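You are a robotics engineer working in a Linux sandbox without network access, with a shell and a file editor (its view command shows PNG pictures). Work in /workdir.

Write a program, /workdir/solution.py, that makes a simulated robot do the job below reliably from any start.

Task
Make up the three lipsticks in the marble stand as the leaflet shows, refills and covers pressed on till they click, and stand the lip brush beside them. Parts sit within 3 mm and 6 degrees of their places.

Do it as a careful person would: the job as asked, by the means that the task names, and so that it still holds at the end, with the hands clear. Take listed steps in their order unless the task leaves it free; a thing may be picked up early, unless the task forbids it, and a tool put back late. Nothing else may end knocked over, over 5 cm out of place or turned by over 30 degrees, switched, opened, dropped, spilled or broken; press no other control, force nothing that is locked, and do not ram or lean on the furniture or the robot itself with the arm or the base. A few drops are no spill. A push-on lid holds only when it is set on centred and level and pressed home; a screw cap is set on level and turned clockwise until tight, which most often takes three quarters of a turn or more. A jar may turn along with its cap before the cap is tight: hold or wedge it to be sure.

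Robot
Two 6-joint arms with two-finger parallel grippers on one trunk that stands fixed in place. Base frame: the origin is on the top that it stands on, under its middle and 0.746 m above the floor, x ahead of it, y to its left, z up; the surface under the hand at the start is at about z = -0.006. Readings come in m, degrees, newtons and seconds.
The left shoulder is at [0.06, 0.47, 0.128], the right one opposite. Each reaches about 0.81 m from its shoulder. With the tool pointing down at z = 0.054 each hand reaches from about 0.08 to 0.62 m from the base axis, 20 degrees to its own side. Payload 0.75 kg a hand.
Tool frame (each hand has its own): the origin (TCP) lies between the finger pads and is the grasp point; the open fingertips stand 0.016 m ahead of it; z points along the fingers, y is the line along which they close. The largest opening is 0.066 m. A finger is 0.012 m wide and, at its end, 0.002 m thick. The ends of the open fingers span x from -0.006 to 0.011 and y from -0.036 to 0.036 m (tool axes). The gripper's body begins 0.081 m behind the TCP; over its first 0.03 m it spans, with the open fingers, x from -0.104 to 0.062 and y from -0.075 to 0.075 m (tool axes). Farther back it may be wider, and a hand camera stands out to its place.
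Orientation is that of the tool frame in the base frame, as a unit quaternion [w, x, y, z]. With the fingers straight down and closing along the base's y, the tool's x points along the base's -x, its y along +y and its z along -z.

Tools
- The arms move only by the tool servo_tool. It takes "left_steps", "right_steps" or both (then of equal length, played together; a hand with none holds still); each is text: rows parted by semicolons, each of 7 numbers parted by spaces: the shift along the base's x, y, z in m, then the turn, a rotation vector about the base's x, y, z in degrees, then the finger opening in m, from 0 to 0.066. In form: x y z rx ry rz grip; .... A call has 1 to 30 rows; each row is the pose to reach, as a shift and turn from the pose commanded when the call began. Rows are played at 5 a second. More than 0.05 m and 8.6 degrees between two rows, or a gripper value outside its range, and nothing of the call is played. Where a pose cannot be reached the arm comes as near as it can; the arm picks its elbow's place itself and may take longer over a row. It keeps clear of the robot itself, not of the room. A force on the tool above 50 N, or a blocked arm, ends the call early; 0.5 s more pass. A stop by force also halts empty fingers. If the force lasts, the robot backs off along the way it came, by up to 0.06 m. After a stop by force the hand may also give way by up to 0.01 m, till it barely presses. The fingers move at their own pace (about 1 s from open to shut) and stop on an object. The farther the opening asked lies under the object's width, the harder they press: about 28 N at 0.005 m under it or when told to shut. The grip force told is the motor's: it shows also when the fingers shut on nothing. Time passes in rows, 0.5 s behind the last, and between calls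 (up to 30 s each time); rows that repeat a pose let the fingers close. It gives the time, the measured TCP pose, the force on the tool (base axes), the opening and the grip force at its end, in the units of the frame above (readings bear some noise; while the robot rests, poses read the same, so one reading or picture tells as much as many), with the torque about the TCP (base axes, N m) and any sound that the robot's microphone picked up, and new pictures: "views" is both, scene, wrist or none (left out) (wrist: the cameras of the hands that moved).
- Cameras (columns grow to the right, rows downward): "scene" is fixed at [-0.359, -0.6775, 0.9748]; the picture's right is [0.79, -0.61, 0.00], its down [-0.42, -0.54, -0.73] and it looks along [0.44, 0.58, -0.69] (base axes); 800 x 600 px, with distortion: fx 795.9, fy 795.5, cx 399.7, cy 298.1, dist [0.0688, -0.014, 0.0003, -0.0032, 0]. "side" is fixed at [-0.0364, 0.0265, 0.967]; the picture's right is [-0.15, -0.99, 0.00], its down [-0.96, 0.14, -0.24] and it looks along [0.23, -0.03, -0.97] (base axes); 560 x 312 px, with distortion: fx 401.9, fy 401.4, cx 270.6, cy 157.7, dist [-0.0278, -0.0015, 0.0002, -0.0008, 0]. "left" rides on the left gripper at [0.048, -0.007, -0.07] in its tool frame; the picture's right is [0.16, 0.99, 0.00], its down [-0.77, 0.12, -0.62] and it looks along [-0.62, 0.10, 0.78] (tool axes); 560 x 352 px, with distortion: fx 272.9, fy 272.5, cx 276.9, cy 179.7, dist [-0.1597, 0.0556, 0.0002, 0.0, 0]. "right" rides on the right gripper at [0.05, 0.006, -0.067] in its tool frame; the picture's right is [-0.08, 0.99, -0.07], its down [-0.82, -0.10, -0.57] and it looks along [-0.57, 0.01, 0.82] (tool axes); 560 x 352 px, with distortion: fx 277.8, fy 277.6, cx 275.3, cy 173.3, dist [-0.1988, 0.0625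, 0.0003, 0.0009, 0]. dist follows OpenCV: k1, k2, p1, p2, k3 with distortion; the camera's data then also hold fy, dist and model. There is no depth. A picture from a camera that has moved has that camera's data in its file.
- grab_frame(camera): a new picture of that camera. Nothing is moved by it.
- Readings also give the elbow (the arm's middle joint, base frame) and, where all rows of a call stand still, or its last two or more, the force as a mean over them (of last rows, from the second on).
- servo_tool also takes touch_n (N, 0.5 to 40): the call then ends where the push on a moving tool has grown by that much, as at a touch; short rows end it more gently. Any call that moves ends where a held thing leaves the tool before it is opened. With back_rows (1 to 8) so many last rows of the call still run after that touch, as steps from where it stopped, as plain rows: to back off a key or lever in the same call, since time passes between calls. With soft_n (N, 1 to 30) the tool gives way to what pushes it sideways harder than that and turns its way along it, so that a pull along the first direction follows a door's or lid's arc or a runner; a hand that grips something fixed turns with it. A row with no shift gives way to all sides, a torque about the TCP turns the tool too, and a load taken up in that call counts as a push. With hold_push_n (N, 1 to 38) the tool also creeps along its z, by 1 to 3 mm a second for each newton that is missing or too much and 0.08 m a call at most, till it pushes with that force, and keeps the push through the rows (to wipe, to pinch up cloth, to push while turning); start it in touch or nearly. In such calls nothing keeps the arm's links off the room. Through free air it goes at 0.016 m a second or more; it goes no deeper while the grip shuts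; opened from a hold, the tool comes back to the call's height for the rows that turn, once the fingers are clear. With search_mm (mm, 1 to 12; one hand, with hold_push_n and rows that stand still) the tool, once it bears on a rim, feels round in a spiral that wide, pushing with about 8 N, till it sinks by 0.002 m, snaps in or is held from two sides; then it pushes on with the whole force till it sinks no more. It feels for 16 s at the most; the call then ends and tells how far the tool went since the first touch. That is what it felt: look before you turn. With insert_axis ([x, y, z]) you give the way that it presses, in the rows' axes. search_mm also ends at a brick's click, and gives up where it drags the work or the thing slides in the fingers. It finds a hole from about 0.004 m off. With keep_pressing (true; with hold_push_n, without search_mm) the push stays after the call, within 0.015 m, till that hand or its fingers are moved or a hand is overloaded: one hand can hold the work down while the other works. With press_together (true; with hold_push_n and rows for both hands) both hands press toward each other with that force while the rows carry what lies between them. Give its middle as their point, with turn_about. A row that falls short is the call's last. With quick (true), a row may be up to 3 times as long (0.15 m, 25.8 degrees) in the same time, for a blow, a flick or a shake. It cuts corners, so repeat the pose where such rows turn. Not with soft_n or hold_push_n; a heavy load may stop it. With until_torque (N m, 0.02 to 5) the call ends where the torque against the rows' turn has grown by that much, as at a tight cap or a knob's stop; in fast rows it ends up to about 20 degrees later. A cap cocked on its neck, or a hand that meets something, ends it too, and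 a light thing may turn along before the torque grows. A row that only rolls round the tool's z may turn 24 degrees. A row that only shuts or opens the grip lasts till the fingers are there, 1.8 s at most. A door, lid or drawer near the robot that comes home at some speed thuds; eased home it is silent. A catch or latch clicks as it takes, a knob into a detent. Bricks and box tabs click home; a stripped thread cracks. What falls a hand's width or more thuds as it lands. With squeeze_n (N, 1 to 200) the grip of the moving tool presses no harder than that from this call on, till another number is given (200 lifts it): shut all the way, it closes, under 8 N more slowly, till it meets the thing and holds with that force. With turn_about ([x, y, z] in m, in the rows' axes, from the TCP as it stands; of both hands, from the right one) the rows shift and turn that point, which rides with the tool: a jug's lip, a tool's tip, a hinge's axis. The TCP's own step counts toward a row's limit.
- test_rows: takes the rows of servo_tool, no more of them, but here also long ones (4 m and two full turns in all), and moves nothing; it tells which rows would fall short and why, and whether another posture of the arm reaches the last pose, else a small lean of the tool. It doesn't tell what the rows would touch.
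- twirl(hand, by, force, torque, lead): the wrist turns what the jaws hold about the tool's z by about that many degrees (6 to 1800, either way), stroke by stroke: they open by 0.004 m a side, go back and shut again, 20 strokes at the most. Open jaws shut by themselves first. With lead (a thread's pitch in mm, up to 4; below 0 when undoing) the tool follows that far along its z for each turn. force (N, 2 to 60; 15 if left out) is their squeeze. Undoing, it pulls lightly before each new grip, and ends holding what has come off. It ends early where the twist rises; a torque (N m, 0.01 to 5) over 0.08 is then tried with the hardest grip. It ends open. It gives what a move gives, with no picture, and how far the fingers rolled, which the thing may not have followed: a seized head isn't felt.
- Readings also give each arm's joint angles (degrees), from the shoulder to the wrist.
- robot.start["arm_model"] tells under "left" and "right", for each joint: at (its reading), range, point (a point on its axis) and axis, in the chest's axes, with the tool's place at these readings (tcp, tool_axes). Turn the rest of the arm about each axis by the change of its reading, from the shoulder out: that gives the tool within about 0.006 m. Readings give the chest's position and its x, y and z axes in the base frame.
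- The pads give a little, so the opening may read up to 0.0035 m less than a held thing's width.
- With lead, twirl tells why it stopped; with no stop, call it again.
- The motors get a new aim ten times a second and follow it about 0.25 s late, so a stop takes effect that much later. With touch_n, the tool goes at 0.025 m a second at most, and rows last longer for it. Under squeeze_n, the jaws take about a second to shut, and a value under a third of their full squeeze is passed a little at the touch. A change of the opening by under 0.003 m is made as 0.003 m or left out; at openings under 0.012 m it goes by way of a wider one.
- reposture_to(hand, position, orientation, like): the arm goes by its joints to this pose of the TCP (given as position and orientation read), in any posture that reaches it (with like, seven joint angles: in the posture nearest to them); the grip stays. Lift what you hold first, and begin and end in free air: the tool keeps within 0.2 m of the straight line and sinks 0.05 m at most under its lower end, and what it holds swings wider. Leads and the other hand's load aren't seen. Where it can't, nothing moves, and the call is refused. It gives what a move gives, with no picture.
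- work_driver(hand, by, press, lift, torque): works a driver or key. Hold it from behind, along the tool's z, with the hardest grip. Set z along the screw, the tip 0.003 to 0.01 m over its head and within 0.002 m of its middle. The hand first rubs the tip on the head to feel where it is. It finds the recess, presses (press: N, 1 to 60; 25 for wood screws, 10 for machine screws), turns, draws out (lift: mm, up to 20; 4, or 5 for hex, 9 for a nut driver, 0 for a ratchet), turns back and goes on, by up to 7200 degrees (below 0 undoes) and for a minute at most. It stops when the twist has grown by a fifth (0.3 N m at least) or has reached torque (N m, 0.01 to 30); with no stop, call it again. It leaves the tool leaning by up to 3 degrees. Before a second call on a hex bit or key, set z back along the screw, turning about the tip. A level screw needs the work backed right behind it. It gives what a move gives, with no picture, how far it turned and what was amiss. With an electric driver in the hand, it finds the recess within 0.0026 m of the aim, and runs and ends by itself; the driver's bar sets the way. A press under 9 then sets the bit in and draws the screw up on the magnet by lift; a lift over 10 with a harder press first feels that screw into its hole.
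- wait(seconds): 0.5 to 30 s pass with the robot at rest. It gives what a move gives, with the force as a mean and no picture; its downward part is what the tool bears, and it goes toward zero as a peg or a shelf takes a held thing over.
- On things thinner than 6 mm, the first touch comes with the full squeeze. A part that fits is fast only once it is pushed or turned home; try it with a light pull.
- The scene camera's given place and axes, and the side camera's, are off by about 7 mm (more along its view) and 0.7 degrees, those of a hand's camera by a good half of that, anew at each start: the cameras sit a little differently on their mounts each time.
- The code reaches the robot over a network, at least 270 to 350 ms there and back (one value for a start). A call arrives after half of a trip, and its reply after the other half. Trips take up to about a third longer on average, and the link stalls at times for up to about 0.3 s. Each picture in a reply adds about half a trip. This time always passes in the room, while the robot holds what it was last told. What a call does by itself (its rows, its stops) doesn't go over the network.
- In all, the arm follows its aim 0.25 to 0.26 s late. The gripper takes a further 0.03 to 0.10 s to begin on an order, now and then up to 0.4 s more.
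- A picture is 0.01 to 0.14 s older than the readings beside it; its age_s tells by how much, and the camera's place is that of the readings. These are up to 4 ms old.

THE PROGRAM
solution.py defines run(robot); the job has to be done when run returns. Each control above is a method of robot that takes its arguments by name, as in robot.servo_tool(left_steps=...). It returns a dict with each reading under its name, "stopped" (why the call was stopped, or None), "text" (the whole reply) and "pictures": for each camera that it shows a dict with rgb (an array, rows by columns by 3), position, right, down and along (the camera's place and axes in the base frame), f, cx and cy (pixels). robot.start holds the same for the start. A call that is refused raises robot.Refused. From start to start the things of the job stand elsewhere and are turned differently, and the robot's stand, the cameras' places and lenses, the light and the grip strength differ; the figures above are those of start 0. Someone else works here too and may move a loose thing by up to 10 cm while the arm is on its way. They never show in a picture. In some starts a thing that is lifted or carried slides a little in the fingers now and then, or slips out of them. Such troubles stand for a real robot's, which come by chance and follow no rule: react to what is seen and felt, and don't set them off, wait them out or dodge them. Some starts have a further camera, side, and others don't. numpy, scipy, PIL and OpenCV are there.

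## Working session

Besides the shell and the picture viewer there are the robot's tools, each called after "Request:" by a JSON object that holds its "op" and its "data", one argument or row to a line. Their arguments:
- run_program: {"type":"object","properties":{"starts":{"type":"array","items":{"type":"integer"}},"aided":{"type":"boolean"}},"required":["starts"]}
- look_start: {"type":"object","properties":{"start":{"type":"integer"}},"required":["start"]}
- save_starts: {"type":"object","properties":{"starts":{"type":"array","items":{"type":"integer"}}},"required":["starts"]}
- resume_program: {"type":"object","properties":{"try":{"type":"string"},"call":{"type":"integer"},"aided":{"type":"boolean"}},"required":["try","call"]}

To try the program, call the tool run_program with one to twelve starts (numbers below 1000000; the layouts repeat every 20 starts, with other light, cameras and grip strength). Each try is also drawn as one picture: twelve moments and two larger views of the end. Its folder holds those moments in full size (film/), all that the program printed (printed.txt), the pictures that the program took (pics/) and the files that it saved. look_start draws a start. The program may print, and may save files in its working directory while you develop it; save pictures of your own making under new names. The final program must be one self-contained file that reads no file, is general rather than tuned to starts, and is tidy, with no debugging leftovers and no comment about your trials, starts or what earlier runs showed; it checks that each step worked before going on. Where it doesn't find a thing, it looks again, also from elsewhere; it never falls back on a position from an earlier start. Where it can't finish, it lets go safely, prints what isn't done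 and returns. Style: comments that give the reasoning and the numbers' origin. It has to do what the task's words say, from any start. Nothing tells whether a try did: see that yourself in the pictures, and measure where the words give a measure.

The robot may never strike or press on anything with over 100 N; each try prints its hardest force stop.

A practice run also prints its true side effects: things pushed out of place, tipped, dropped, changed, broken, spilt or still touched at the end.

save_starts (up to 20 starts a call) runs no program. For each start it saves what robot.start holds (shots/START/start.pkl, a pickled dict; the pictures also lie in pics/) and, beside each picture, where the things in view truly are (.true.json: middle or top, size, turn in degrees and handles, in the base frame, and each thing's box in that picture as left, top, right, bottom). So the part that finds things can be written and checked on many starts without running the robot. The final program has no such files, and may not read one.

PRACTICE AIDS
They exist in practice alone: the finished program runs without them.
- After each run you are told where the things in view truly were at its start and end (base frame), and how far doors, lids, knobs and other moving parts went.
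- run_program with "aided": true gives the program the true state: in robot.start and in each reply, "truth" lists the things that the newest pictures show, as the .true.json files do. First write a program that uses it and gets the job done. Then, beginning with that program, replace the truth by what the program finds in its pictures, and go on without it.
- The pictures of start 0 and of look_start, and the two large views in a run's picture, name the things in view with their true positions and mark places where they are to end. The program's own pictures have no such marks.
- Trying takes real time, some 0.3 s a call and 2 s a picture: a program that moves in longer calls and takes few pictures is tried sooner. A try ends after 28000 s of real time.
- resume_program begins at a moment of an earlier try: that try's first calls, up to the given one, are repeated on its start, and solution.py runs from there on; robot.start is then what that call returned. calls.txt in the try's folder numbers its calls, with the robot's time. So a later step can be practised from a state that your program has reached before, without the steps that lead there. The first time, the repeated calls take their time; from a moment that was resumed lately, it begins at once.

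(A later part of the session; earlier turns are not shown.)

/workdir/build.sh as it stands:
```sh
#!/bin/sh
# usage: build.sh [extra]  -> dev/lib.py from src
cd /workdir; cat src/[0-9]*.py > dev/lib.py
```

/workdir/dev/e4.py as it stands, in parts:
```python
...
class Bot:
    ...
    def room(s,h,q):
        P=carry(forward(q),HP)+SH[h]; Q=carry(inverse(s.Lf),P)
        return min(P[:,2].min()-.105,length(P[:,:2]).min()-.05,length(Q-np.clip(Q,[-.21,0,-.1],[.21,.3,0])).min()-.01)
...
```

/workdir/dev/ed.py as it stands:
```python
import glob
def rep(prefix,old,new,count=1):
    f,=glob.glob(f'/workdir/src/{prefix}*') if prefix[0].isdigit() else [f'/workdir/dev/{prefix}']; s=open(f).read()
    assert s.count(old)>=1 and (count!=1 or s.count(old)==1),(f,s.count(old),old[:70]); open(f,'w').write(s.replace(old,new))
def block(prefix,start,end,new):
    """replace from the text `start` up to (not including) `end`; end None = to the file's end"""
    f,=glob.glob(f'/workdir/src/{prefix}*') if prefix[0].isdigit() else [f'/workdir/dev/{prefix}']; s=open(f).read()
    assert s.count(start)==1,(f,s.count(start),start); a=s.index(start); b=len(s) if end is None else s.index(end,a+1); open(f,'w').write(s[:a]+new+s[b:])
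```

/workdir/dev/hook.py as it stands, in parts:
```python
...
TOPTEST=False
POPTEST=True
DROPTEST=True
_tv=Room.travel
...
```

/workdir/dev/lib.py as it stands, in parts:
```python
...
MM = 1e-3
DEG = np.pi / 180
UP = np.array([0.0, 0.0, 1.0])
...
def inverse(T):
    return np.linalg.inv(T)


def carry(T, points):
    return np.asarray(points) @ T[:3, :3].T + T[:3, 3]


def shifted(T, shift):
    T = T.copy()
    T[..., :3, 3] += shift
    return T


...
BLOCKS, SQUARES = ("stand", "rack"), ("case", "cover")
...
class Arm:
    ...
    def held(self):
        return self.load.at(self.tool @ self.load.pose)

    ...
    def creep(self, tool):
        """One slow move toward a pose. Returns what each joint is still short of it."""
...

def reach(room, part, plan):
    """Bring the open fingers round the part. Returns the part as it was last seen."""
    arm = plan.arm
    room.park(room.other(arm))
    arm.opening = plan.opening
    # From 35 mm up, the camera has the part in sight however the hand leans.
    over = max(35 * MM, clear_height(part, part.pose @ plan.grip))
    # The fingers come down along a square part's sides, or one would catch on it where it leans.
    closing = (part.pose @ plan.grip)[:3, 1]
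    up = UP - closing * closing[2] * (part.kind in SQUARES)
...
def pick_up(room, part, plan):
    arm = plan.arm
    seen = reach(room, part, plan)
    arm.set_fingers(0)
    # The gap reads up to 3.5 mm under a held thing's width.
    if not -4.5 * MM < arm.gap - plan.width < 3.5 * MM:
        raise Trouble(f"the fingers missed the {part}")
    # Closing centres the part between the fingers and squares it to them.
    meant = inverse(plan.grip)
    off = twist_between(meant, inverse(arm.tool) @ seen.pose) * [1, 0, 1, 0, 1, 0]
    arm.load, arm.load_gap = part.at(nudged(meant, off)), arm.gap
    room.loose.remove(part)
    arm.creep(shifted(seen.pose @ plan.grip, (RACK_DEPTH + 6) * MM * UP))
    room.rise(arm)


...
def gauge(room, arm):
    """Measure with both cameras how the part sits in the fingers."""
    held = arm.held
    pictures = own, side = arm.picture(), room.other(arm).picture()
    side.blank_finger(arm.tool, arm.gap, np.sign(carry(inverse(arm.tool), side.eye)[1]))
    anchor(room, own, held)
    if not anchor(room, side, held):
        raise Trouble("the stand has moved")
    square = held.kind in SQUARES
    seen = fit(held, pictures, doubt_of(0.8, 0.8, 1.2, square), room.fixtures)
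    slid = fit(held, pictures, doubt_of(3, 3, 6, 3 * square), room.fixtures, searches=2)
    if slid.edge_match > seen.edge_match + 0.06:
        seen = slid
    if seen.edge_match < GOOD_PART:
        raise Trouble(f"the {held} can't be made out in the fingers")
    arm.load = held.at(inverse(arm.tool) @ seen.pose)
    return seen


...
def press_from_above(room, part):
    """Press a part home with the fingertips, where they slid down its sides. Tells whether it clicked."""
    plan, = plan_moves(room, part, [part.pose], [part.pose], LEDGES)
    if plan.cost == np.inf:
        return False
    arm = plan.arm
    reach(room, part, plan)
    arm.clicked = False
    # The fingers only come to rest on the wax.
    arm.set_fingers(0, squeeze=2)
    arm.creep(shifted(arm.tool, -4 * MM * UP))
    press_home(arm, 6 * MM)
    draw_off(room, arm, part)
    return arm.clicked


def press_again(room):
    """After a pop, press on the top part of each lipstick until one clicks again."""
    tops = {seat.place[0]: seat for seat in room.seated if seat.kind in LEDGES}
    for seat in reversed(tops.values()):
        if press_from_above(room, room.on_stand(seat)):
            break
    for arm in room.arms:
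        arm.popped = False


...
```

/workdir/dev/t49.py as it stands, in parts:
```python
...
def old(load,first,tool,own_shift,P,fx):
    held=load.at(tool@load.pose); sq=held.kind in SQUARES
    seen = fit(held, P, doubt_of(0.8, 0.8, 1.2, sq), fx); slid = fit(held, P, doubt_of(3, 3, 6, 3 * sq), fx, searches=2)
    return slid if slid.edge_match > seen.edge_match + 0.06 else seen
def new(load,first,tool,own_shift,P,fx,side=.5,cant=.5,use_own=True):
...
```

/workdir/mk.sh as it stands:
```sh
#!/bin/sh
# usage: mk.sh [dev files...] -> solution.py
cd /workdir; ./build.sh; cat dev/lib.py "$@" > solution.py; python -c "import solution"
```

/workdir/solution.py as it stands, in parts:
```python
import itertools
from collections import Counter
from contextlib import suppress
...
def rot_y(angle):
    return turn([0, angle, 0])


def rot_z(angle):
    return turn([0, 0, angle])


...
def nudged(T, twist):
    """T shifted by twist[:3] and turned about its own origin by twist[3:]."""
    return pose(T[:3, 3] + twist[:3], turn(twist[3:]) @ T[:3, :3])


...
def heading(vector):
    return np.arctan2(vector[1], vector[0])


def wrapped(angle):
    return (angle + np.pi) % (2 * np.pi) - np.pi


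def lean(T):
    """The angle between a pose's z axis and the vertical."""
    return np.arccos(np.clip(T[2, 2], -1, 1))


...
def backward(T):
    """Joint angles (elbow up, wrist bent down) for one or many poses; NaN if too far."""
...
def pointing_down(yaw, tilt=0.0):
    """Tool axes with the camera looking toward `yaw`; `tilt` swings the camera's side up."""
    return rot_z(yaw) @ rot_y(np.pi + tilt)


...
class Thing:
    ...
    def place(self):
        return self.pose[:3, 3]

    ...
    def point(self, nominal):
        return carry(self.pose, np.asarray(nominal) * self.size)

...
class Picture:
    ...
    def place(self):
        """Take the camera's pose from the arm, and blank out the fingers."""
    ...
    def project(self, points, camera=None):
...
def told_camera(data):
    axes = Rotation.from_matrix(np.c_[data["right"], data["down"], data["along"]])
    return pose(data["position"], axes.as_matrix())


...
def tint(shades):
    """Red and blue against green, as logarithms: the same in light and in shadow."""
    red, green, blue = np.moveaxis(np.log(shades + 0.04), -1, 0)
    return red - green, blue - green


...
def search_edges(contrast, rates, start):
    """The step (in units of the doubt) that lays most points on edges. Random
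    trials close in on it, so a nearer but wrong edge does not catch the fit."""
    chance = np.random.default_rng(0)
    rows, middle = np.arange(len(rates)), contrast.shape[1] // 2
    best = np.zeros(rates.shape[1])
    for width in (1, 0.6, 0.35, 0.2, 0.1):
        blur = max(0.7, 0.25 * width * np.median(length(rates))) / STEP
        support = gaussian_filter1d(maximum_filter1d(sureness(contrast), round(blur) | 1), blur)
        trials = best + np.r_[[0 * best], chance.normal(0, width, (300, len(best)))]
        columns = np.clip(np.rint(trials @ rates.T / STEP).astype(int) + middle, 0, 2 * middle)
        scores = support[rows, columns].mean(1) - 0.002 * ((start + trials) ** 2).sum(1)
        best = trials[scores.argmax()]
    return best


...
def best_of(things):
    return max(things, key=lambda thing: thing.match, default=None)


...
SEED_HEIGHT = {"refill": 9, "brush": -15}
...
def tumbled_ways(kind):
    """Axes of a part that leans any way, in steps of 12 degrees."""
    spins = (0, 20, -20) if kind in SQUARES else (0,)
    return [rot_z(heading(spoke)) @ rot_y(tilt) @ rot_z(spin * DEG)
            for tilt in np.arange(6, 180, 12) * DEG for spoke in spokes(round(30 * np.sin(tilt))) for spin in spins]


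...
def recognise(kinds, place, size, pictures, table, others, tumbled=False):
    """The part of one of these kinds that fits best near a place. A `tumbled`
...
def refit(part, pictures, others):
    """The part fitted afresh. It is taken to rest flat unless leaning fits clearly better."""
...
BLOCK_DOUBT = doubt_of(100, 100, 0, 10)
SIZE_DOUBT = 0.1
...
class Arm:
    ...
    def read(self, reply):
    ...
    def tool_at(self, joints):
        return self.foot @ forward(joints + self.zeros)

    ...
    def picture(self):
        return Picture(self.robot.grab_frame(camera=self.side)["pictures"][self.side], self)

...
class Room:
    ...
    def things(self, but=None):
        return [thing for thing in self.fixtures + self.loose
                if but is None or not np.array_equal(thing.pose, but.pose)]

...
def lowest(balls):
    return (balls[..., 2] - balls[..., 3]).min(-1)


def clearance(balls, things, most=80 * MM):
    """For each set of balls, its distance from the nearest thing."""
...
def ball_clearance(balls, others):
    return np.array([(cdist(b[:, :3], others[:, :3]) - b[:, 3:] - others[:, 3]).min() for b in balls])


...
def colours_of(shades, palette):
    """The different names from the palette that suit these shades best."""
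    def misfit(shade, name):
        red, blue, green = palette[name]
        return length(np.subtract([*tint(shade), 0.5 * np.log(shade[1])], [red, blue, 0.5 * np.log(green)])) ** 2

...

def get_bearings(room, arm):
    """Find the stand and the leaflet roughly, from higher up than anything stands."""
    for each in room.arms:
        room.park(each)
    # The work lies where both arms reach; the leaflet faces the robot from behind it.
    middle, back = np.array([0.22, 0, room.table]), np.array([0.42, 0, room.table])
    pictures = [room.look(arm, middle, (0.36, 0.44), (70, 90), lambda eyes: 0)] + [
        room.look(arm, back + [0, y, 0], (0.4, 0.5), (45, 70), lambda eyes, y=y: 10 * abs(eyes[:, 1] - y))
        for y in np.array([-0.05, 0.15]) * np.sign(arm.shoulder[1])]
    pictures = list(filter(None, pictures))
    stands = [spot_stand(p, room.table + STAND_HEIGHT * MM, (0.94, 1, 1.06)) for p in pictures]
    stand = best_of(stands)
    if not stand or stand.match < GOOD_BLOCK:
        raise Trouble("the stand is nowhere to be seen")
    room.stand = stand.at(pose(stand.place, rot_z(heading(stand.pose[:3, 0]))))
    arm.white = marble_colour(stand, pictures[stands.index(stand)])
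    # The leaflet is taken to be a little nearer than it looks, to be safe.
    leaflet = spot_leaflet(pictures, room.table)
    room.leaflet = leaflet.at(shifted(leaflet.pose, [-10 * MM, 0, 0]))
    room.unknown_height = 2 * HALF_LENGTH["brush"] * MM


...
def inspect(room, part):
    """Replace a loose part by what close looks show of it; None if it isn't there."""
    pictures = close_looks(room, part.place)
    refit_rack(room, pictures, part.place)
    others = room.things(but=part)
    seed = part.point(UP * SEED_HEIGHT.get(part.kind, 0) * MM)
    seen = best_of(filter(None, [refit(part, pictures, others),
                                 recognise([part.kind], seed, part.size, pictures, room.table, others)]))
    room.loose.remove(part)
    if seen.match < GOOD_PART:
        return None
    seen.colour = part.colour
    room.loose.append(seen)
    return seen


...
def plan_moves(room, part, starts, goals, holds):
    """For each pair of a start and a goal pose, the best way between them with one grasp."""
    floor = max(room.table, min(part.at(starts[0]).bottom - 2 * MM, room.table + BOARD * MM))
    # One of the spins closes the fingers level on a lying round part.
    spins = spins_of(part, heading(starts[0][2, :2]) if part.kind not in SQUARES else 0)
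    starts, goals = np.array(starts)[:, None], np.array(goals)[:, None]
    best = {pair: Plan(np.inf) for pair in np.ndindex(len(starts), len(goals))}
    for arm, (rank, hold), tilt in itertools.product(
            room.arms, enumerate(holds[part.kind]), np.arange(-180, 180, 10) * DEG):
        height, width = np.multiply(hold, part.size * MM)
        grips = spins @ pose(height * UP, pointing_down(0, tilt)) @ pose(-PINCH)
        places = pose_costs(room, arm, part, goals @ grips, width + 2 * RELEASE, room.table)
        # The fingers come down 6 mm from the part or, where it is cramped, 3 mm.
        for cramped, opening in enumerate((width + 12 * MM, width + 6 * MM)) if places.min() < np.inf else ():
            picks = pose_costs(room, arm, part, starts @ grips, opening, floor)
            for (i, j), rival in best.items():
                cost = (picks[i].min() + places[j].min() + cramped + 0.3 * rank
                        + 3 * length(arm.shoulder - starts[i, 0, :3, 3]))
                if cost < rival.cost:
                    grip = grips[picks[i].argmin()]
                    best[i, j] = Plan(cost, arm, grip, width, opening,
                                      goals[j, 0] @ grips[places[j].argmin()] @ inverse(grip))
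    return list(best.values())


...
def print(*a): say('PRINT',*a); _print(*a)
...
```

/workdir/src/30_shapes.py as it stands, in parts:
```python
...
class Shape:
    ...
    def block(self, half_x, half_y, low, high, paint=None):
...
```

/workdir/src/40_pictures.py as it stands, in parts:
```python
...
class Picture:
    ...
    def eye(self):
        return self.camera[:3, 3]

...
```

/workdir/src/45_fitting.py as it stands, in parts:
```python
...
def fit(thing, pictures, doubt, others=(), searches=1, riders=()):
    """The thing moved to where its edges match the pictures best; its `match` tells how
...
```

```bash
cd /workdir/dev; export OMP_NUM_THREADS=1 OPENBLAS_NUM_THREADS=1; python - <<'E'
from ed import *
block('85','''    square = held.kind in SQUARES
''','''    if slid.edge_match''','''    # The fingers keep the part centred and square: it can only slide across their line of
    # closing, and swing about it. Their own camera tells where they are against the stand.
    tool = own.camera @ inverse(arm.mount)
    held.pose = shifted(held.pose, -carry(inverse(tool), held.place)[1] * tool[:3, 1])
    freedoms = np.kron(np.eye(2), tool[:3, :3])[:, [0, 1, 2, 4]] * [MM, MM, MM, DEG]
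    seen = fit(held, pictures, freedoms * [0.8, 0.3, 0.8, 1.2], room.fixtures)
    slid = fit(held, pictures, freedoms * [3, 0.6, 3, 6], room.fixtures, searches=2)
''')
rep('85','''    reach(room, part, plan)
    arm.clicked = False''','''    seen = reach(room, part, plan)
    arm.clicked = False''')
rep('85','''arm.creep(shifted(arm.tool, -4 * MM * UP))''','''arm.creep(shifted(seen.pose @ plan.grip, -5 * MM * UP))''')
rep('85','''    for seat in reversed(tops.values()):
''','''    # A press that lands off the middle may not take, so each gets up to three.
    for seat in 3 * list(tops.values()):
''')
E
cat ../src/20_kinematics.py ../src/40_pictures.py ../src/50_stand.py ../src/53_leaflet.py ../src/55_calibration.py; sed -n '1,/^class Thing/p' ../src/30_shapes.py
```

```text
# ---------------------------------------------------------------------------
# Kinematics. Joints: waist, shoulder, elbow, forearm roll, wrist, tool roll.
# ---------------------------------------------------------------------------

# Link lengths and joint ranges follow from robot.start["arm_model"]. The ranges
# are narrowed to keep off the stops, the stretched elbow (11 degrees) and the
# straight wrist, where small moves of the tool need large ones of the joints.
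UPPER_ARM = np.array([0.05955, 0.0, 0.3])
FOREARM = 0.3
HAND = 0.1997
JOINT_LOW = np.array([-130, -90, 22, -110, 14, -169]) * DEG
JOINT_HIGH = np.array([130, 66, 165, 110, 122, 169]) * DEG


def joint_frames(q):
    """The origin and axes behind each joint, measured from the shoulder."""
    waist = rot_z(q[0])
    upper = waist @ rot_y(q[1])
    fore = upper @ rot_y(q[2])
    rolled = fore @ rot_z(q[3])
    bent = rolled @ rot_y(q[4])
    elbow = upper @ UPPER_ARM
    wrist = elbow + FOREARM * fore[:, 2]
    origins = np.array([0 * elbow, 0 * elbow, elbow, wrist, wrist, wrist + HAND * bent[:, 2]])
    return origins, [waist, upper, fore, rolled, bent, bent @ rot_z(q[5])]


def forward(q):
    origins, axes = joint_frames(q)
    return pose(origins[-1], axes[-1])


def jacobian(q):
    """The tool's twist for each joint's turn, one to a column."""
    origins, axes = joint_frames(q)
    about = np.array([R[:, k] for R, k in zip(axes, (2, 1, 1, 2, 1, 2))])
    return np.c_[np.cross(about, origins[-1] - origins), about].T


def backward(T):
    """Joint angles (elbow up, wrist bent down) for one or many poses; NaN if too far."""
    R = T[..., :3, :3]
    wrist = T[..., :3, 3] - HAND * R[..., 2]
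    upper, crook = length(UPPER_ARM), np.arctan2(UPPER_ARM[0], UPPER_ARM[2])
    cosine = (length(wrist) ** 2 - upper ** 2 - FOREARM ** 2) / (2 * upper * FOREARM)
    bend = np.where(abs(cosine) < 1, np.arccos(np.clip(cosine, -1, 1)), np.nan)
    waist = np.arctan2(wrist[..., 1], wrist[..., 0])
    slope = (np.arctan2(length(wrist[..., :2]), wrist[..., 2])
             - np.arctan2(FOREARM * np.sin(bend), upper + FOREARM * np.cos(bend)))
    out = np.stack([np.cos(waist), np.sin(waist), 0 * waist], -1)
    fore_z = out * np.sin(slope + bend)[..., None] + UP * np.cos(slope + bend)[..., None]
    fore_y = np.cross(UP, out)
    M = np.stack([np.cross(fore_y, fore_z), fore_y, fore_z], -2) @ R
    return np.stack([waist, slope - crook, bend + crook, np.arctan2(M[..., 1, 2], M[..., 0, 2]),
                     np.arccos(np.clip(M[..., 2, 2], -1, 1)),
                     np.arctan2(M[..., 2, 1], -M[..., 2, 0])], -1)


def joint_margin(q):
    """How far the worst joint is inside its range; negative if outside or out of reach."""
    return np.nan_to_num(np.minimum(q - JOINT_LOW, JOINT_HIGH - q).min(-1), nan=-1.0)


def pointing_down(yaw, tilt=0.0):
    """Tool axes with the camera looking toward `yaw`; `tilt` swings the camera's side up."""
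    return rot_z(yaw) @ rot_y(np.pi + tilt)


# ---------------------------------------------------------------------------
# Pictures
# ---------------------------------------------------------------------------

class Picture:
    """One picture. That of a hand camera keeps the joint angles it was taken
    at, so that its pose improves with the arm's calibration."""

    def __init__(self, data, arm=None):
        self.rgb = cv2.GaussianBlur(data["rgb"].astype(np.float32), (0, 0), 0.7)
        self.focal = np.array([data["f"], data.get("fy", data["f"])])
        self.centre = np.array([data["cx"], data["cy"]])
        self.distortion = data.get("dist", np.zeros(5))
        self.camera = told_camera(data)
        self.arm = arm
        self.clear = np.ones(self.rgb.shape[:2], np.uint8)
        if arm:
            self.joints = backward(shifted(self.camera @ inverse(arm.told_mount), -arm.shoulder))
            self.gap = arm.gap
            self.place()

    def place(self):
        """Take the camera's pose from the arm, and blank out the fingers."""
        tool = self.arm.tool_at(self.joints)
        self.camera = tool @ self.arm.mount
        self.clear[:] = 1
        for side in (-1, 1):
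            self.blank_finger(tool, self.gap, side)
        return self

    def blank_finger(self, tool, gap, side):
        self.clear[self.covered_by(carry(tool, (FINGER + [0, gap / 2, 0]) * [1, side, 1]))] = 0

    def covered_by(self, points):
        """The pixels within 4 px of the hull of these points, as far as they lie ahead."""
        mask = np.zeros(self.rgb.shape[:2], np.uint8)
        ahead = points[(points - self.eye) @ self.camera[:3, 2] > -15 * MM]
        if len(ahead):
            cv2.fillConvexPoly(mask, cv2.convexHull(self.project(ahead).astype(np.int32)), 1)
        return cv2.dilate(mask, np.ones((9, 9))) > 0

    @property
    def eye(self):
        return self.camera[:3, 3]

    @property
    def white(self):
        return self.arm.white

    def project(self, points, camera=None):
        local = carry(inverse(self.camera if camera is None else camera), points)
        depth = np.maximum(local[..., 2], MM)
        x, y = local[..., 0] / depth, local[..., 1] / depth
        k1, k2, p1, p2, k3 = self.distortion
        # The lens polynomial holds within the picture only (its corners are at r2 < 3).
        r2 = np.minimum(x * x + y * y, 3)
        gain = 1 + r2 * (k1 + r2 * (k2 + r2 * k3)) + 2 * np.clip(p1 * y + p2 * x, -0.1, 0.1)
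        return np.stack([x * gain + p2 * r2, y * gain + p1 * r2], -1) * self.focal + self.centre

    def colours(self, pixels):
        return sample(self.rgb, pixels, cv2.BORDER_REPLICATE)

    def shows(self, pixels):
        return sample(self.clear, pixels, cv2.BORDER_CONSTANT) > 0


def told_camera(data):
    axes = Rotation.from_matrix(np.c_[data["right"], data["down"], data["along"]])
    return pose(data["position"], axes.as_matrix())


def sample(image, pixels, border):
    """The image's values at any array of pixel places."""
    flat = np.clip(pixels, -9, 9999).astype(np.float32).reshape(-1, 2)
    padded = np.pad(flat, ((0, 512 - len(flat) % 512), (0, 0))).reshape(-1, 512, 2)
    values = cv2.remap(image, padded, None, cv2.INTER_LINEAR, borderMode=border)
    return values.reshape(-1, *image.shape[2:])[:len(flat)].reshape(
        pixels.shape[:-1] + image.shape[2:])


def tint(shades):
    """Red and blue against green, as logarithms: the same in light and in shadow."""
    red, green, blue = np.moveaxis(np.log(shades + 0.04), -1, 0)
    return red - green, blue - green


def ramp(value, zero, one):
    return np.clip((value - zero) / (one - zero), 0, 1)


def whiteness(shades):
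    return ramp(np.hypot(*tint(shades)), 0.14, 0.05) * ramp(shades[..., 1], 0.25, 0.4)


def paint_likeness(shades):
    """From 0 to 1 for lacquer, wax, gold and black. Shades are relative to the
    marble. Wood has a little more red than green, and less blue."""
    red, blue = tint(shades)
    lit = ramp(shades.max(-1), 0.08, 0.14)
    cool = ramp(np.maximum(blue - 2 * red, -2 * red), 0.08, 0.2) * lit
    wax = ramp(red + 1.2 * blue, 0.2, 0.35) * ramp(red - 0.4 * blue, 0, 0.08) * lit
    return np.array([np.maximum(cool, whiteness(shades)), wax, ramp(blue, -0.1, -0.3) * (1 - wax),
                     ramp(shades.max(-1), 0.4, 0.2) * (1 - wax)])


# ---------------------------------------------------------------------------
# Finding the stand and the rack
# ---------------------------------------------------------------------------

def top_face(kind, x, y):
    """Whether these points (mm) lie on a block's top and not in its holes."""
    if kind == "rack":
        half, holes = RACK_HALF, [np.hypot(x - at, y) < 7 for at in RACK_HOLES]
    else:
        half, holes = STAND_HALF, [np.maximum(abs(x - at), abs(y)) < 13 for at in POCKETS]
        holes.append(np.hypot(x - BRUSH_HOLE, y) < 6)
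    return (abs(x) < half[0]) & (abs(y) < half[1]) & ~np.any(holes, axis=0)


def spot_block(kind, pictures, top, sizes):
    """Where the pictures look most like a block whose top is at height `top`.

    They are laid onto that plane and searched for a face that is brighter than
    its holes and than its shaded sides. Marble stands out from wood in blue."""
    cell = 2 * MM
    xs, ys = np.arange(-0.1, 0.7, cell), np.arange(-0.45, 0.45, cell)
    inflow = np.zeros((len(xs), len(ys)), np.float32)
    for picture in pictures:
        pixels = picture.project(lattice(xs, ys, [top])).reshape(len(xs), len(ys), 2)
        light = np.log(picture.colours(pixels)[..., 2 if kind == "stand" else 0] + 20)
        slope = np.stack(np.gradient(cv2.GaussianBlur(light, (0, 0), 1)), -1)
        slope *= (picture.shows(pixels) / (length(slope) + 0.06))[..., None]
        # Summed over a face, this is how much of its border brightens inward.
        inflow -= np.gradient(slope[..., 0], axis=0) + np.gradient(slope[..., 1], axis=1)
    span = np.arange(-52, 53) * cell
    best = (-np.inf,)
    for size, yaw in itertools.product(sizes, np.arange(0, 360, 4) * DEG):
        x, y, _ = (lattice(span, span, [0]) @ rot_z(yaw) / (size * MM)).T
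        face = top_face(kind, x, y).reshape(len(span), -1).astype(np.float32)
        scores = cv2.matchTemplate(inflow, face, cv2.TM_CCORR)
        i, j = np.unravel_index(scores.argmax(), scores.shape)
        best = max(best, (scores[i, j] / size, xs[i] - span[0], ys[j] - span[0], yaw, size))
    _, x, y, yaw, size = best
    return Thing(kind, pose([x, y, top], rot_z(yaw)), size)


def spot_stand(picture, top, sizes):
    """The stand as one uncalibrated picture has it. Its two ends look much
    alike, so it is fitted both ways round."""
    rough = spot_block("stand", [picture], top, sizes)
    ways = rough, rough.at(rough.pose @ pose(axes=rot_z(np.pi)))
    return best_of(fit(way, [picture], stand_doubt(way, picture), searches=2) for way in ways)


def stand_doubt(stand, picture):
    """A single picture fixes the line of sight, but less so the distance and tilt."""
    return np.c_[doubt_of(1.5, 1.5, 2.5, 2), np.r_[8 * MM * unit(stand.place - picture.eye), 0, 0, 0]]


def marble_colour(stand, picture):
    """What white looks like to this camera."""
    pixels = picture.project(stand.point(lattice(np.arange(-80, 81, 5), [-28, -21, 21, 28], [0]) * MM))
    return np.median(picture.colours(pixels)[picture.shows(pixels)], axis=0)


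# ---------------------------------------------------------------------------
# The leaflet
# ---------------------------------------------------------------------------

def spot_leaflet(pictures, table):
    """The leaflet, as a white sheet that faces the robot with wood before and beside its foot."""
    upright = pose(axes=rot_z(-np.pi / 2) @ rot_x(LEAFLET_SLOPE)) @ pose([0, LEAFLET_HALF[1] * MM, 0])
    across = np.arange(-195, 196, 39)
    paper = carry(upright, lattice(across, [-141, -125, -40], [0]) * MM)
    wood = np.r_[lattice([-12, -30], across, [0]), lattice([0, 15, 30, 45], [-230, 230], [0])] * MM
    feet = lattice(np.arange(0.25, 0.65, 0.01), np.arange(-0.3, 0.3, 0.015), [table])
    whites = [whiteness(p.rgb / p.white).astype(np.float32) - 0.4 for p in pictures]
    best = (-np.inf,)
    for yaw in np.arange(-24, 25, 3) * DEG:
        scores = 0
        for picture, white in zip(pictures, whites):
            for sign, points in ((1, paper), (-1, wood)):
                pixels = picture.project(feet[:, None] + points @ rot_z(yaw).T)
                scores += sign * sample(white * picture.clear, pixels, cv2.BORDER_CONSTANT).sum(1)
        best = max(best, (scores.max(), yaw, scores.argmax()))
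    return Thing("leaflet", pose(feet[best[2]], rot_z(best[1])) @ upright)


def fit_leaflet(guesses, pictures, doubt, others):
    """The leaflet near one of the guesses. Its long edges fit as well when it is off
    sideways, so the fit starts from several places along them."""
    starts = [guess.at(guess.pose @ pose([aside * MM, 0, 0])) for guess in guesses for aside in range(-75, 76, 25)]
    return best_of(fit(start, pictures, doubt, others, searches=2) for start in starts)


def drawn_shades(leaflet, picture, places, half):
    """The ink at these places of the sheet against its paper; None if they are not in sight."""
    span = np.linspace(-half, half, 15)
    spots = np.c_[places, np.zeros(len(places))][:, None] + lattice(span, span, [0])
    inked = picture.project(leaflet.point(spots * MM))
    blank = picture.project(leaflet.point((spots + [0, 25 if places[0][1] > 0 else 43, 0]) * MM))
    if not (picture.shows(inked).all() and picture.shows(blank).all()):
        return None
    paper = np.median(picture.colours(blank), axis=(0, 1))
    # A drawn refill is thin: the fifth of the spot with the least green is its ink.
    return [ink[ink[:, 1] <= np.percentile(ink[:, 1], 20)].mean(0) / paper
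            for ink in picture.colours(inked)]


# ---------------------------------------------------------------------------
# Calibration. The hands truly lie degrees off their readings, but steadily so:
# the arms learn their errors from pictures of the stand taken from all sides.
# ---------------------------------------------------------------------------

# How far each unknown may be off, after the robot's description.
ARM_DOUBT = np.r_[[2.5 * DEG] * 6,                  # the joints' zeros
                  [5 * MM] * 3, [0.4 * DEG] * 3,    # the camera on its bracket
                  [2 * MM] * 3, [0.5 * DEG] * 3]    # the arm's foot
BLOCK_DOUBT = doubt_of(100, 100, 0, 10)
SIZE_DOUBT = 0.1


class Sighting:
    """Where a picture shows the border of a block's top, its one crisp edge
    (the holes are chamfered). `seen` is the block as fitted in this picture alone."""

    def __init__(self, block, picture, seen, others=()):
        self.block, self.picture = block, picture
        outline = Outline(seen, picture, others, 4)
        offsets, weights = nearest_edges(outline.contrast, np.zeros(len(outline.pixels)), 1.2)
        half = block.shape.solids[0][1]
        crisp = ((weights > 0.3) & (outline.nominal[:, 2] == 0)
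                 & (abs(outline.nominal) > half - MM)[:, :2].any(1))
        self.nominal, self.across = outline.nominal[crisp], outline.across[crisp]
        self.pixels = outline.pixels[crisp] + self.across * offsets[crisp, None]

    def misses(self):
        """By how many pixels the present calibration misses each point."""
        arm = self.picture.arm
        camera = arm.tool_at(self.picture.joints) @ arm.mount
        return ((self.picture.project(self.block.point(self.nominal), camera) - self.pixels) * self.across).sum(1)


def sightings_of(block, pictures, others=()):
    """Sightings of a block whose pose is known to a few mm."""
    fits = [(p, fit(block, [p], doubt_of(2, 2, 0.7, 0.7), others))
            for p in pictures if p.shows(p.project(block.skin)).mean() > 0.5]
    return [Sighting(block, p, seen, others) for p, seen in fits if seen.match > GOOD_BLOCK]


def calibrate(arms, sightings):
    """Set the arms' errors, and the blocks' poses and size, so that the sightings agree."""
    poses = {sighting.block: sighting.block.pose for sighting in sightings}
    size, split = sightings[0].block.size, len(arms) * len(ARM_DOUBT)

    def cost(amounts):
        for arm, errors in zip(arms, amounts[:split].reshape(len(arms), -1) * ARM_DOUBT):
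            arm.zeros = errors[:6]
            arm.mount = nudged(arm.told_mount, errors[6:12])
            arm.foot = nudged(pose(arm.shoulder), errors[12:])
        for block, errors in zip(poses, amounts[split:-1].reshape(len(poses), -1)):
            block.pose, block.size = nudged(poses[block], BLOCK_DOUBT @ errors), size + SIZE_DOUBT * amounts[-1]
        # Misses of over half a pixel weigh less, so that a wrong picture stands out.
        off = np.concatenate([sighting.misses() for sighting in sightings])
        return np.r_[2 * off / (1 + (off / 0.5) ** 2) ** 0.3, amounts]

    start = np.zeros(split + len(poses) * BLOCK_DOUBT.shape[1] + 1)
    cost(least_squares(cost, start, ftol=1e-4, max_nfev=60).x)


# ---------------------------------------------------------------------------
# Shapes. A thing is a few square or round solids, with marks on them: points
# along its edges, and points on its faces that tell their paint.
# ---------------------------------------------------------------------------

# A round side makes an edge only where it turns away from the eye.
ROUND, SHARP, LACQUER, WAX, GOLD, BLACK = range(6)


class Shape:
    """Built in mm, kept in m. A mark is a row of: place, direction, the outward
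    normals of the two faces that meet there, and its sort."""

    def __init__(self, spacing):
        self.spacing = spacing
        self.solids = []
        self.marks = np.zeros((0, 13))

    @property
    def radius(self):
        return max(length(abs(middle) + half) for middle, half, _ in self.solids)

    def _add(self, places, direction, face_a, face_b, sort):
        columns = np.broadcast_arrays(places * MM, direction, face_a, face_b)
        self.marks = np.r_[self.marks, np.c_[np.hstack(columns), np.full(len(places), sort)]]
        return self

    def line(self, a, b, face_a=UP, face_b=UP, sort=SHARP):
        a, b = np.array(a, float), np.array(b, float)
        count = max(1, round(length(b - a) / self.spacing / (1 if sort <= SHARP else 2)))
        shares = (np.arange(count) + 1)[:, None] / (count + 1)
        return self._add(a + (b - a) * shares, unit(b - a), face_a, face_b, sort)

    def square(self, half_x, half_y, z, facing, x=0, y=0, drawn=False):
        """A level rim. `facing` is 1 or -1 on a top or bottom and 0 for a band
        round the sides; a `drawn` one lies within the top or bottom."""
        corners = np.array([[1, 1, 0], [-1, 1, 0], [-1, -1, 0], [1, -1, 0]]) * [half_x, half_y, 0]
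        for a, b in zip(corners, np.roll(corners, -1, 0)):
            side = unit(a + b)
            self.line(a + [x, y, z], b + [x, y, z],
                      facing * UP if drawn else side, facing * UP if facing else side)
        return self

    def circle(self, radius, z, facing, x=0, drawn=False):
        sides = spokes(max(8, round(2 * np.pi * radius / self.spacing)))
        return self._add(sides * radius + [x, 0, z], np.cross(UP, sides),
                         facing * UP if drawn else sides, facing * UP if facing else sides, SHARP)

    def solid(self, half_x, half_y, low, high, is_round=False):
        self.solids.append((UP * (low + high) / 2 * MM,
                            np.array([half_x, half_y, (high - low) / 2]) * MM, is_round))
        return self

    def block(self, half_x, half_y, low, high, paint=None):
        for sx, sy in itertools.product((-1, 1), repeat=2):
            self.line([sx * half_x, sy * half_y, low], [sx * half_x, sy * half_y, high],
                      np.array([sx, 0, 0]), np.array([0, sy, 0]))
        for side, share in itertools.product(spokes(4), (-0.6, 0, 0.6)) if paint else ():
            foot = (side + share * np.cross(UP, side)) * half_x
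            self.line(foot + low * UP, foot + high * UP, side, side, paint)
        return self.solid(half_x, half_y, low, high)

    def end(self, half, z, facing, paint):
        spread = np.array([-0.6, 0, 0.6]) * half
        return self._add(lattice(spread, spread, [z]), UP, facing * UP, facing * UP, paint)

    def rod(self, low_radius, high_radius, low, high, paint=None):
        half_step = rot_z(np.pi / 24)
        for number, side in enumerate(spokes(24)):
            ends = side * low_radius + low * UP, side * high_radius + high * UP
            self.line(*ends, half_step @ side, half_step.T @ side, ROUND)
            if paint and number % 4 == 0:
                self.line(*ends, side, side, paint)
        for share in (0.25, 0.75) if low_radius != high_radius else (0.5,):
            radius, z = low_radius + share * (high_radius - low_radius), low + share * (high - low)
            half = min(share, 1 - share) * (high - low)
            self.solid(radius, radius, z - half, z + half, is_round=True)
        return self


def spokes(count):
    angles = np.arange(count) * 2 * np.pi / count
    return np.c_[np.cos(angles), np.sin(angles), np.zeros(count)]


class Thing:
```

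```bash
cd /workdir/dev; export OMP_NUM_THREADS=1 OPENBLAS_NUM_THREADS=1; python - <<'E'
from ed import *
rep('10','import itertools\n','''"""Make up three lipsticks in the marble stand as the leaflet shows, and stand the lip brush beside them.

The parts need about 1 mm, and the arms' readings are off by far more. So the program
1. finds the stand with a hand camera, and calibrates both arms on pictures of it;
2. finds the parts by fitting their shapes to pictures, and reads the colours off the leaflet;
3. takes the leaflet's steps in order: cases, refills, covers, brush. One hand sets each part
   in by feel while the other hand's camera watches, and presses it till it is heard to click.

Each step checks its outcome and raises Trouble if it failed. The hands then back off, the
table is looked over anew, and the work goes on from what is seen there.

Lengths are in m and angles in radians, unless a comment says otherwise.
"""
import itertools
''')
block('10','def wrapped','def lean','')
block('20','\n\ndef pointing_down',None,'')
rep('75','pointing_down(0, tilt))','rot_y(np.pi + tilt))')
block('40','''    """One picture. That''','''    def place(self)''','''    """A hand camera's picture. It keeps the joint angles it was taken at, so that
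    its pose improves with the arm's calibration."""

    def __init__(self, data, arm):
        self.rgb = cv2.GaussianBlur(data["rgb"].astype(np.float32), (0, 0), 0.7)
        self.focal = np.array([data["f"], data.get("fy", data["f"])])
        self.centre = np.array([data["cx"], data["cy"]])
        self.distortion = data.get("dist", np.zeros(5))
        self.arm, self.gap = arm, arm.gap
        self.joints = backward(shifted(told_camera(data) @ inverse(arm.told_mount), -arm.shoulder))
        self.place()

''')
rep('40','        self.clear[:] = 1\n','        self.clear = np.ones(self.rgb.shape[:2], np.uint8)\n')
rep('45','''    trials close in on it''','''    guesses close in on it''')
rep('45','trials','guesses',0)
E
cd ..; ./mk.sh; python - <<'E'
import ast,re,collections
s=open('/workdir/solution.py').read(); t=ast.parse(s)
names=collections.Counter(n.id for n in ast.walk(t) if isinstance(n,ast.Name) and isinstance(n.ctx,ast.Load))+collections.Counter(n.attr for n in ast.walk(t) if isinstance(n,ast.Attribute) and isinstance(n.ctx,ast.Load))
for n in ast.walk(t):
    if isinstance(n,(ast.FunctionDef,ast.ClassDef)) and not names[n.name]: print('unused',n.name)
    if isinstance(n,ast.Name) and isinstance(n.ctx,ast.Store) and not names[n.id] and n.id!='_': print('unused var',n.id)
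    if isinstance(n,ast.Attribute) and isinstance(n.ctx,ast.Store) and not names[n.attr]: print('unused attr',n.attr)
    if isinstance(n,ast.alias) and not names[n.asname or n.name]: print('unused import',n.name)
    if isinstance(n,ast.FunctionDef):
        used={m.id for m in ast.walk(n) if isinstance(m,ast.Name) and isinstance(m.ctx,ast.Load)}
        for a in n.args.args:
            if a.arg not in used and a.arg!='self': print('unused arg',n.name,a.arg)
        for m in ast.walk(n):
            if isinstance(m,ast.Name) and isinstance(m.ctx,ast.Store) and m.id not in used and m.id!='_': print('unused local',n.name,m.id)
for i,l in enumerate(s.split('\n')):
    if len(l)>110: print(i+1,len(l),l)
print(len(s.split('\n')))
E
grep -niE "trial|start [0-9]|debug|truth|earlier run|open\(" solution.py
```

```text
unused run
unused __init__
unused __init__
unused __str__
unused __init__
unused __init__
unused __init__
unused __init__
unused __init__
unused __init__
769 116             for tilt in np.arange(6, 180, 12) * DEG for spoke in spokes(round(30 * np.sin(tilt))) for spin in spins]
993 115     starts = [guess.at(guess.pose @ pose([aside * MM, 0, 0])) for guess in guesses for aside in range(-75, 76, 25)]
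1042 114         return ((self.picture.project(self.block.point(self.nominal), camera) - self.pixels) * self.across).sum(1)
1063 112             block.pose, block.size = nudged(poses[block], BLOCK_DOUBT @ errors), size + SIZE_DOUBT * amounts[-1]
1332 111         return np.minimum.reduce([clearance(balls, self.things() + self.bounds), ball_clearance(balls, others),
1468 113         return length(np.subtract([*tint(shade), 0.5 * np.log(shade[1])], [red, blue, 0.5 * np.log(green)])) ** 2
1470 111     return min(itertools.permutations(palette, len(shades)), key=lambda names: sum(map(misfit, shades, names)))
1625 112     search = partial(recognise, [part.kind], size=part.size, pictures=pictures, table=room.table, others=others)
1626 112     seen = best_of([refit(part, pictures, others), search(part.point(UP * SEED_HEIGHT.get(part.kind, 0) * MM))])
2236
```

```bash
cd /workdir/dev; export OMP_NUM_THREADS=1 OPENBLAS_NUM_THREADS=1; python - <<'E'
from ed import *
rep('52','''    return [rot_z(heading(spoke)) @ rot_y(tilt) @ rot_z(spin * DEG)
            for tilt in np.arange(6, 180, 12) * DEG for spoke in''','''    return [rot_z(heading(spoke)) @ rot_y(tilt) @ rot_z(spin * DEG) for tilt in np.arange(6, 180, 12) * DEG
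            for spoke in''')
rep('53','''0, 0])) for guess in guesses for aside''','''0, 0]))
              for guess in guesses for aside''')
rep('55','''        camera = arm.tool_at(self.picture.joints) @ arm.mount
        return ((self.picture.project(self.block.point(self.nominal), camera) - self.pixels) * self.across).sum(1)''','''        camera = arm.tool_at(self.picture.joints) @ arm.mount
        pixels = self.picture.project(self.block.point(self.nominal), camera)
        return ((pixels - self.pixels) * self.across).sum(1)''')
rep('55','''            block.pose, block.size = nudged(poses[block], BLOCK_DOUBT @ errors), size + SIZE_DOUBT * amounts[-1]''','''            block.pose = nudged(poses[block], BLOCK_DOUBT @ errors)
            block.size = size + SIZE_DOUBT * amounts[-1]''')
rep('65','''        return np.minimum.reduce([clearance(balls, self.things() + self.bounds), ball_clearance(balls, others),
                                  lowest(balls) - self.table - self.unknown_height])''','''        return np.min([clearance(balls, self.things() + self.bounds), ball_clearance(balls, others),
                       lowest(balls) - self.table - self.unknown_height], axis=0)''')
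block('70','''    def misfit(shade, name):''','def get_bearings','''    seen = np.array([[*tint(shade), 0.5 * np.log(shade[1])] for shade in shades])

    def misfit(names):
        red, blue, green = np.transpose([palette[name] for name in names])
        return ((seen - np.c_[red, blue, 0.5 * np.log(green)]) ** 2).sum()

    return min(itertools.permutations(palette, len(shades)), key=misfit)


''')
block('70','''    search = partial(recognise''','''    room.loose.remove(part)
    if seen.match''','''
    def search(place, tumbled=False):
        return recognise([part.kind], place, part.size, pictures, room.table, others, tumbled)

    seed = part.point(UP * SEED_HEIGHT.get(part.kind, 0) * MM)
    seen = best_of([refit(part, pictures, others), search(seed)])
    # Fitted right, only white parts match less than this. So it may lean on something.
    if seen.match < 0.56:
        seen = best_of([seen, search(part.place, tumbled=True)])
''')
rep('hook.py','POPTEST=True','POPTEST=False'); rep('hook.py','DROPTEST=True','DROPTEST=False')
E
cd ..; ./mk.sh; awk 'length>110' solution.py; tail -25 solution.py; cat dev/leaf.py
```

```text
        print(f"Not in place: {', '.join(undone) or 'all parts'}.")
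    elif room.popped:
        print("All parts are in place, but one has popped loose and is not pressed home.")
    else:
        print("The three lipsticks are made up, and the brush stands beside them.")


def run(robot):
    room = Room(robot)
    attempt = 0
    while attempt < ATTEMPTS:
        before = len(room.seated)
        try:
            work(room, attempt)
            break
        except Trouble as trouble:
            print(f"Setback: {trouble}.")
            back_off(room)
        attempt = 1 if len(room.seated) > before else attempt + 1
    for arm in room.arms:
        if arm.load:
            with suppress(Trouble):
                put_away(room, arm)
    report(room)
    back_off(room)
import sys; from u import *
from lib import *
ims=[]
for run in sys.argv[1:]:
    L=rlog(run); g=sum(groups(L,'read_leaflet'),[])
    says=[d['say'].split('leaflet')[1] for d in L if 'say' in d and '] leaflet' in d['say']]
    row=[]
    for n,pl,t in ((g[0],DRAWN_COVERS,says[0]),(g[-1],DRAWN_REFILLS,says[-1])):
        p=rpic(L,n); lf=fit([t for t in p.things if t.kind=='leaflet'][0],[p],doubt_of(2,2,.5,.5))
        xs,ys=np.arange(-75,75,.8)+pl[1][0],np.arange(35,-35,-.8)+pl[1][1]
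        px=p.project(lf.point(np.stack([*np.meshgrid(xs,ys),0*np.meshgrid(xs,ys)[0]],-1)*MM))
        im=gam(cv2.remap(p.raw,px.astype(np.float32),None,1),.8)
        for x,y in pl: cv2.circle(im,(int((x-xs[0])/.8),int((ys[0]-y)/.8)),1,(0,255,0),-1)
        cv2.putText(im,run[4:]+t.replace("'",''),(0,84),0,.4,(255,0,0)); row.append(im)
    ims.append(np.hstack(row))
save('a',grid(ims,3))
```

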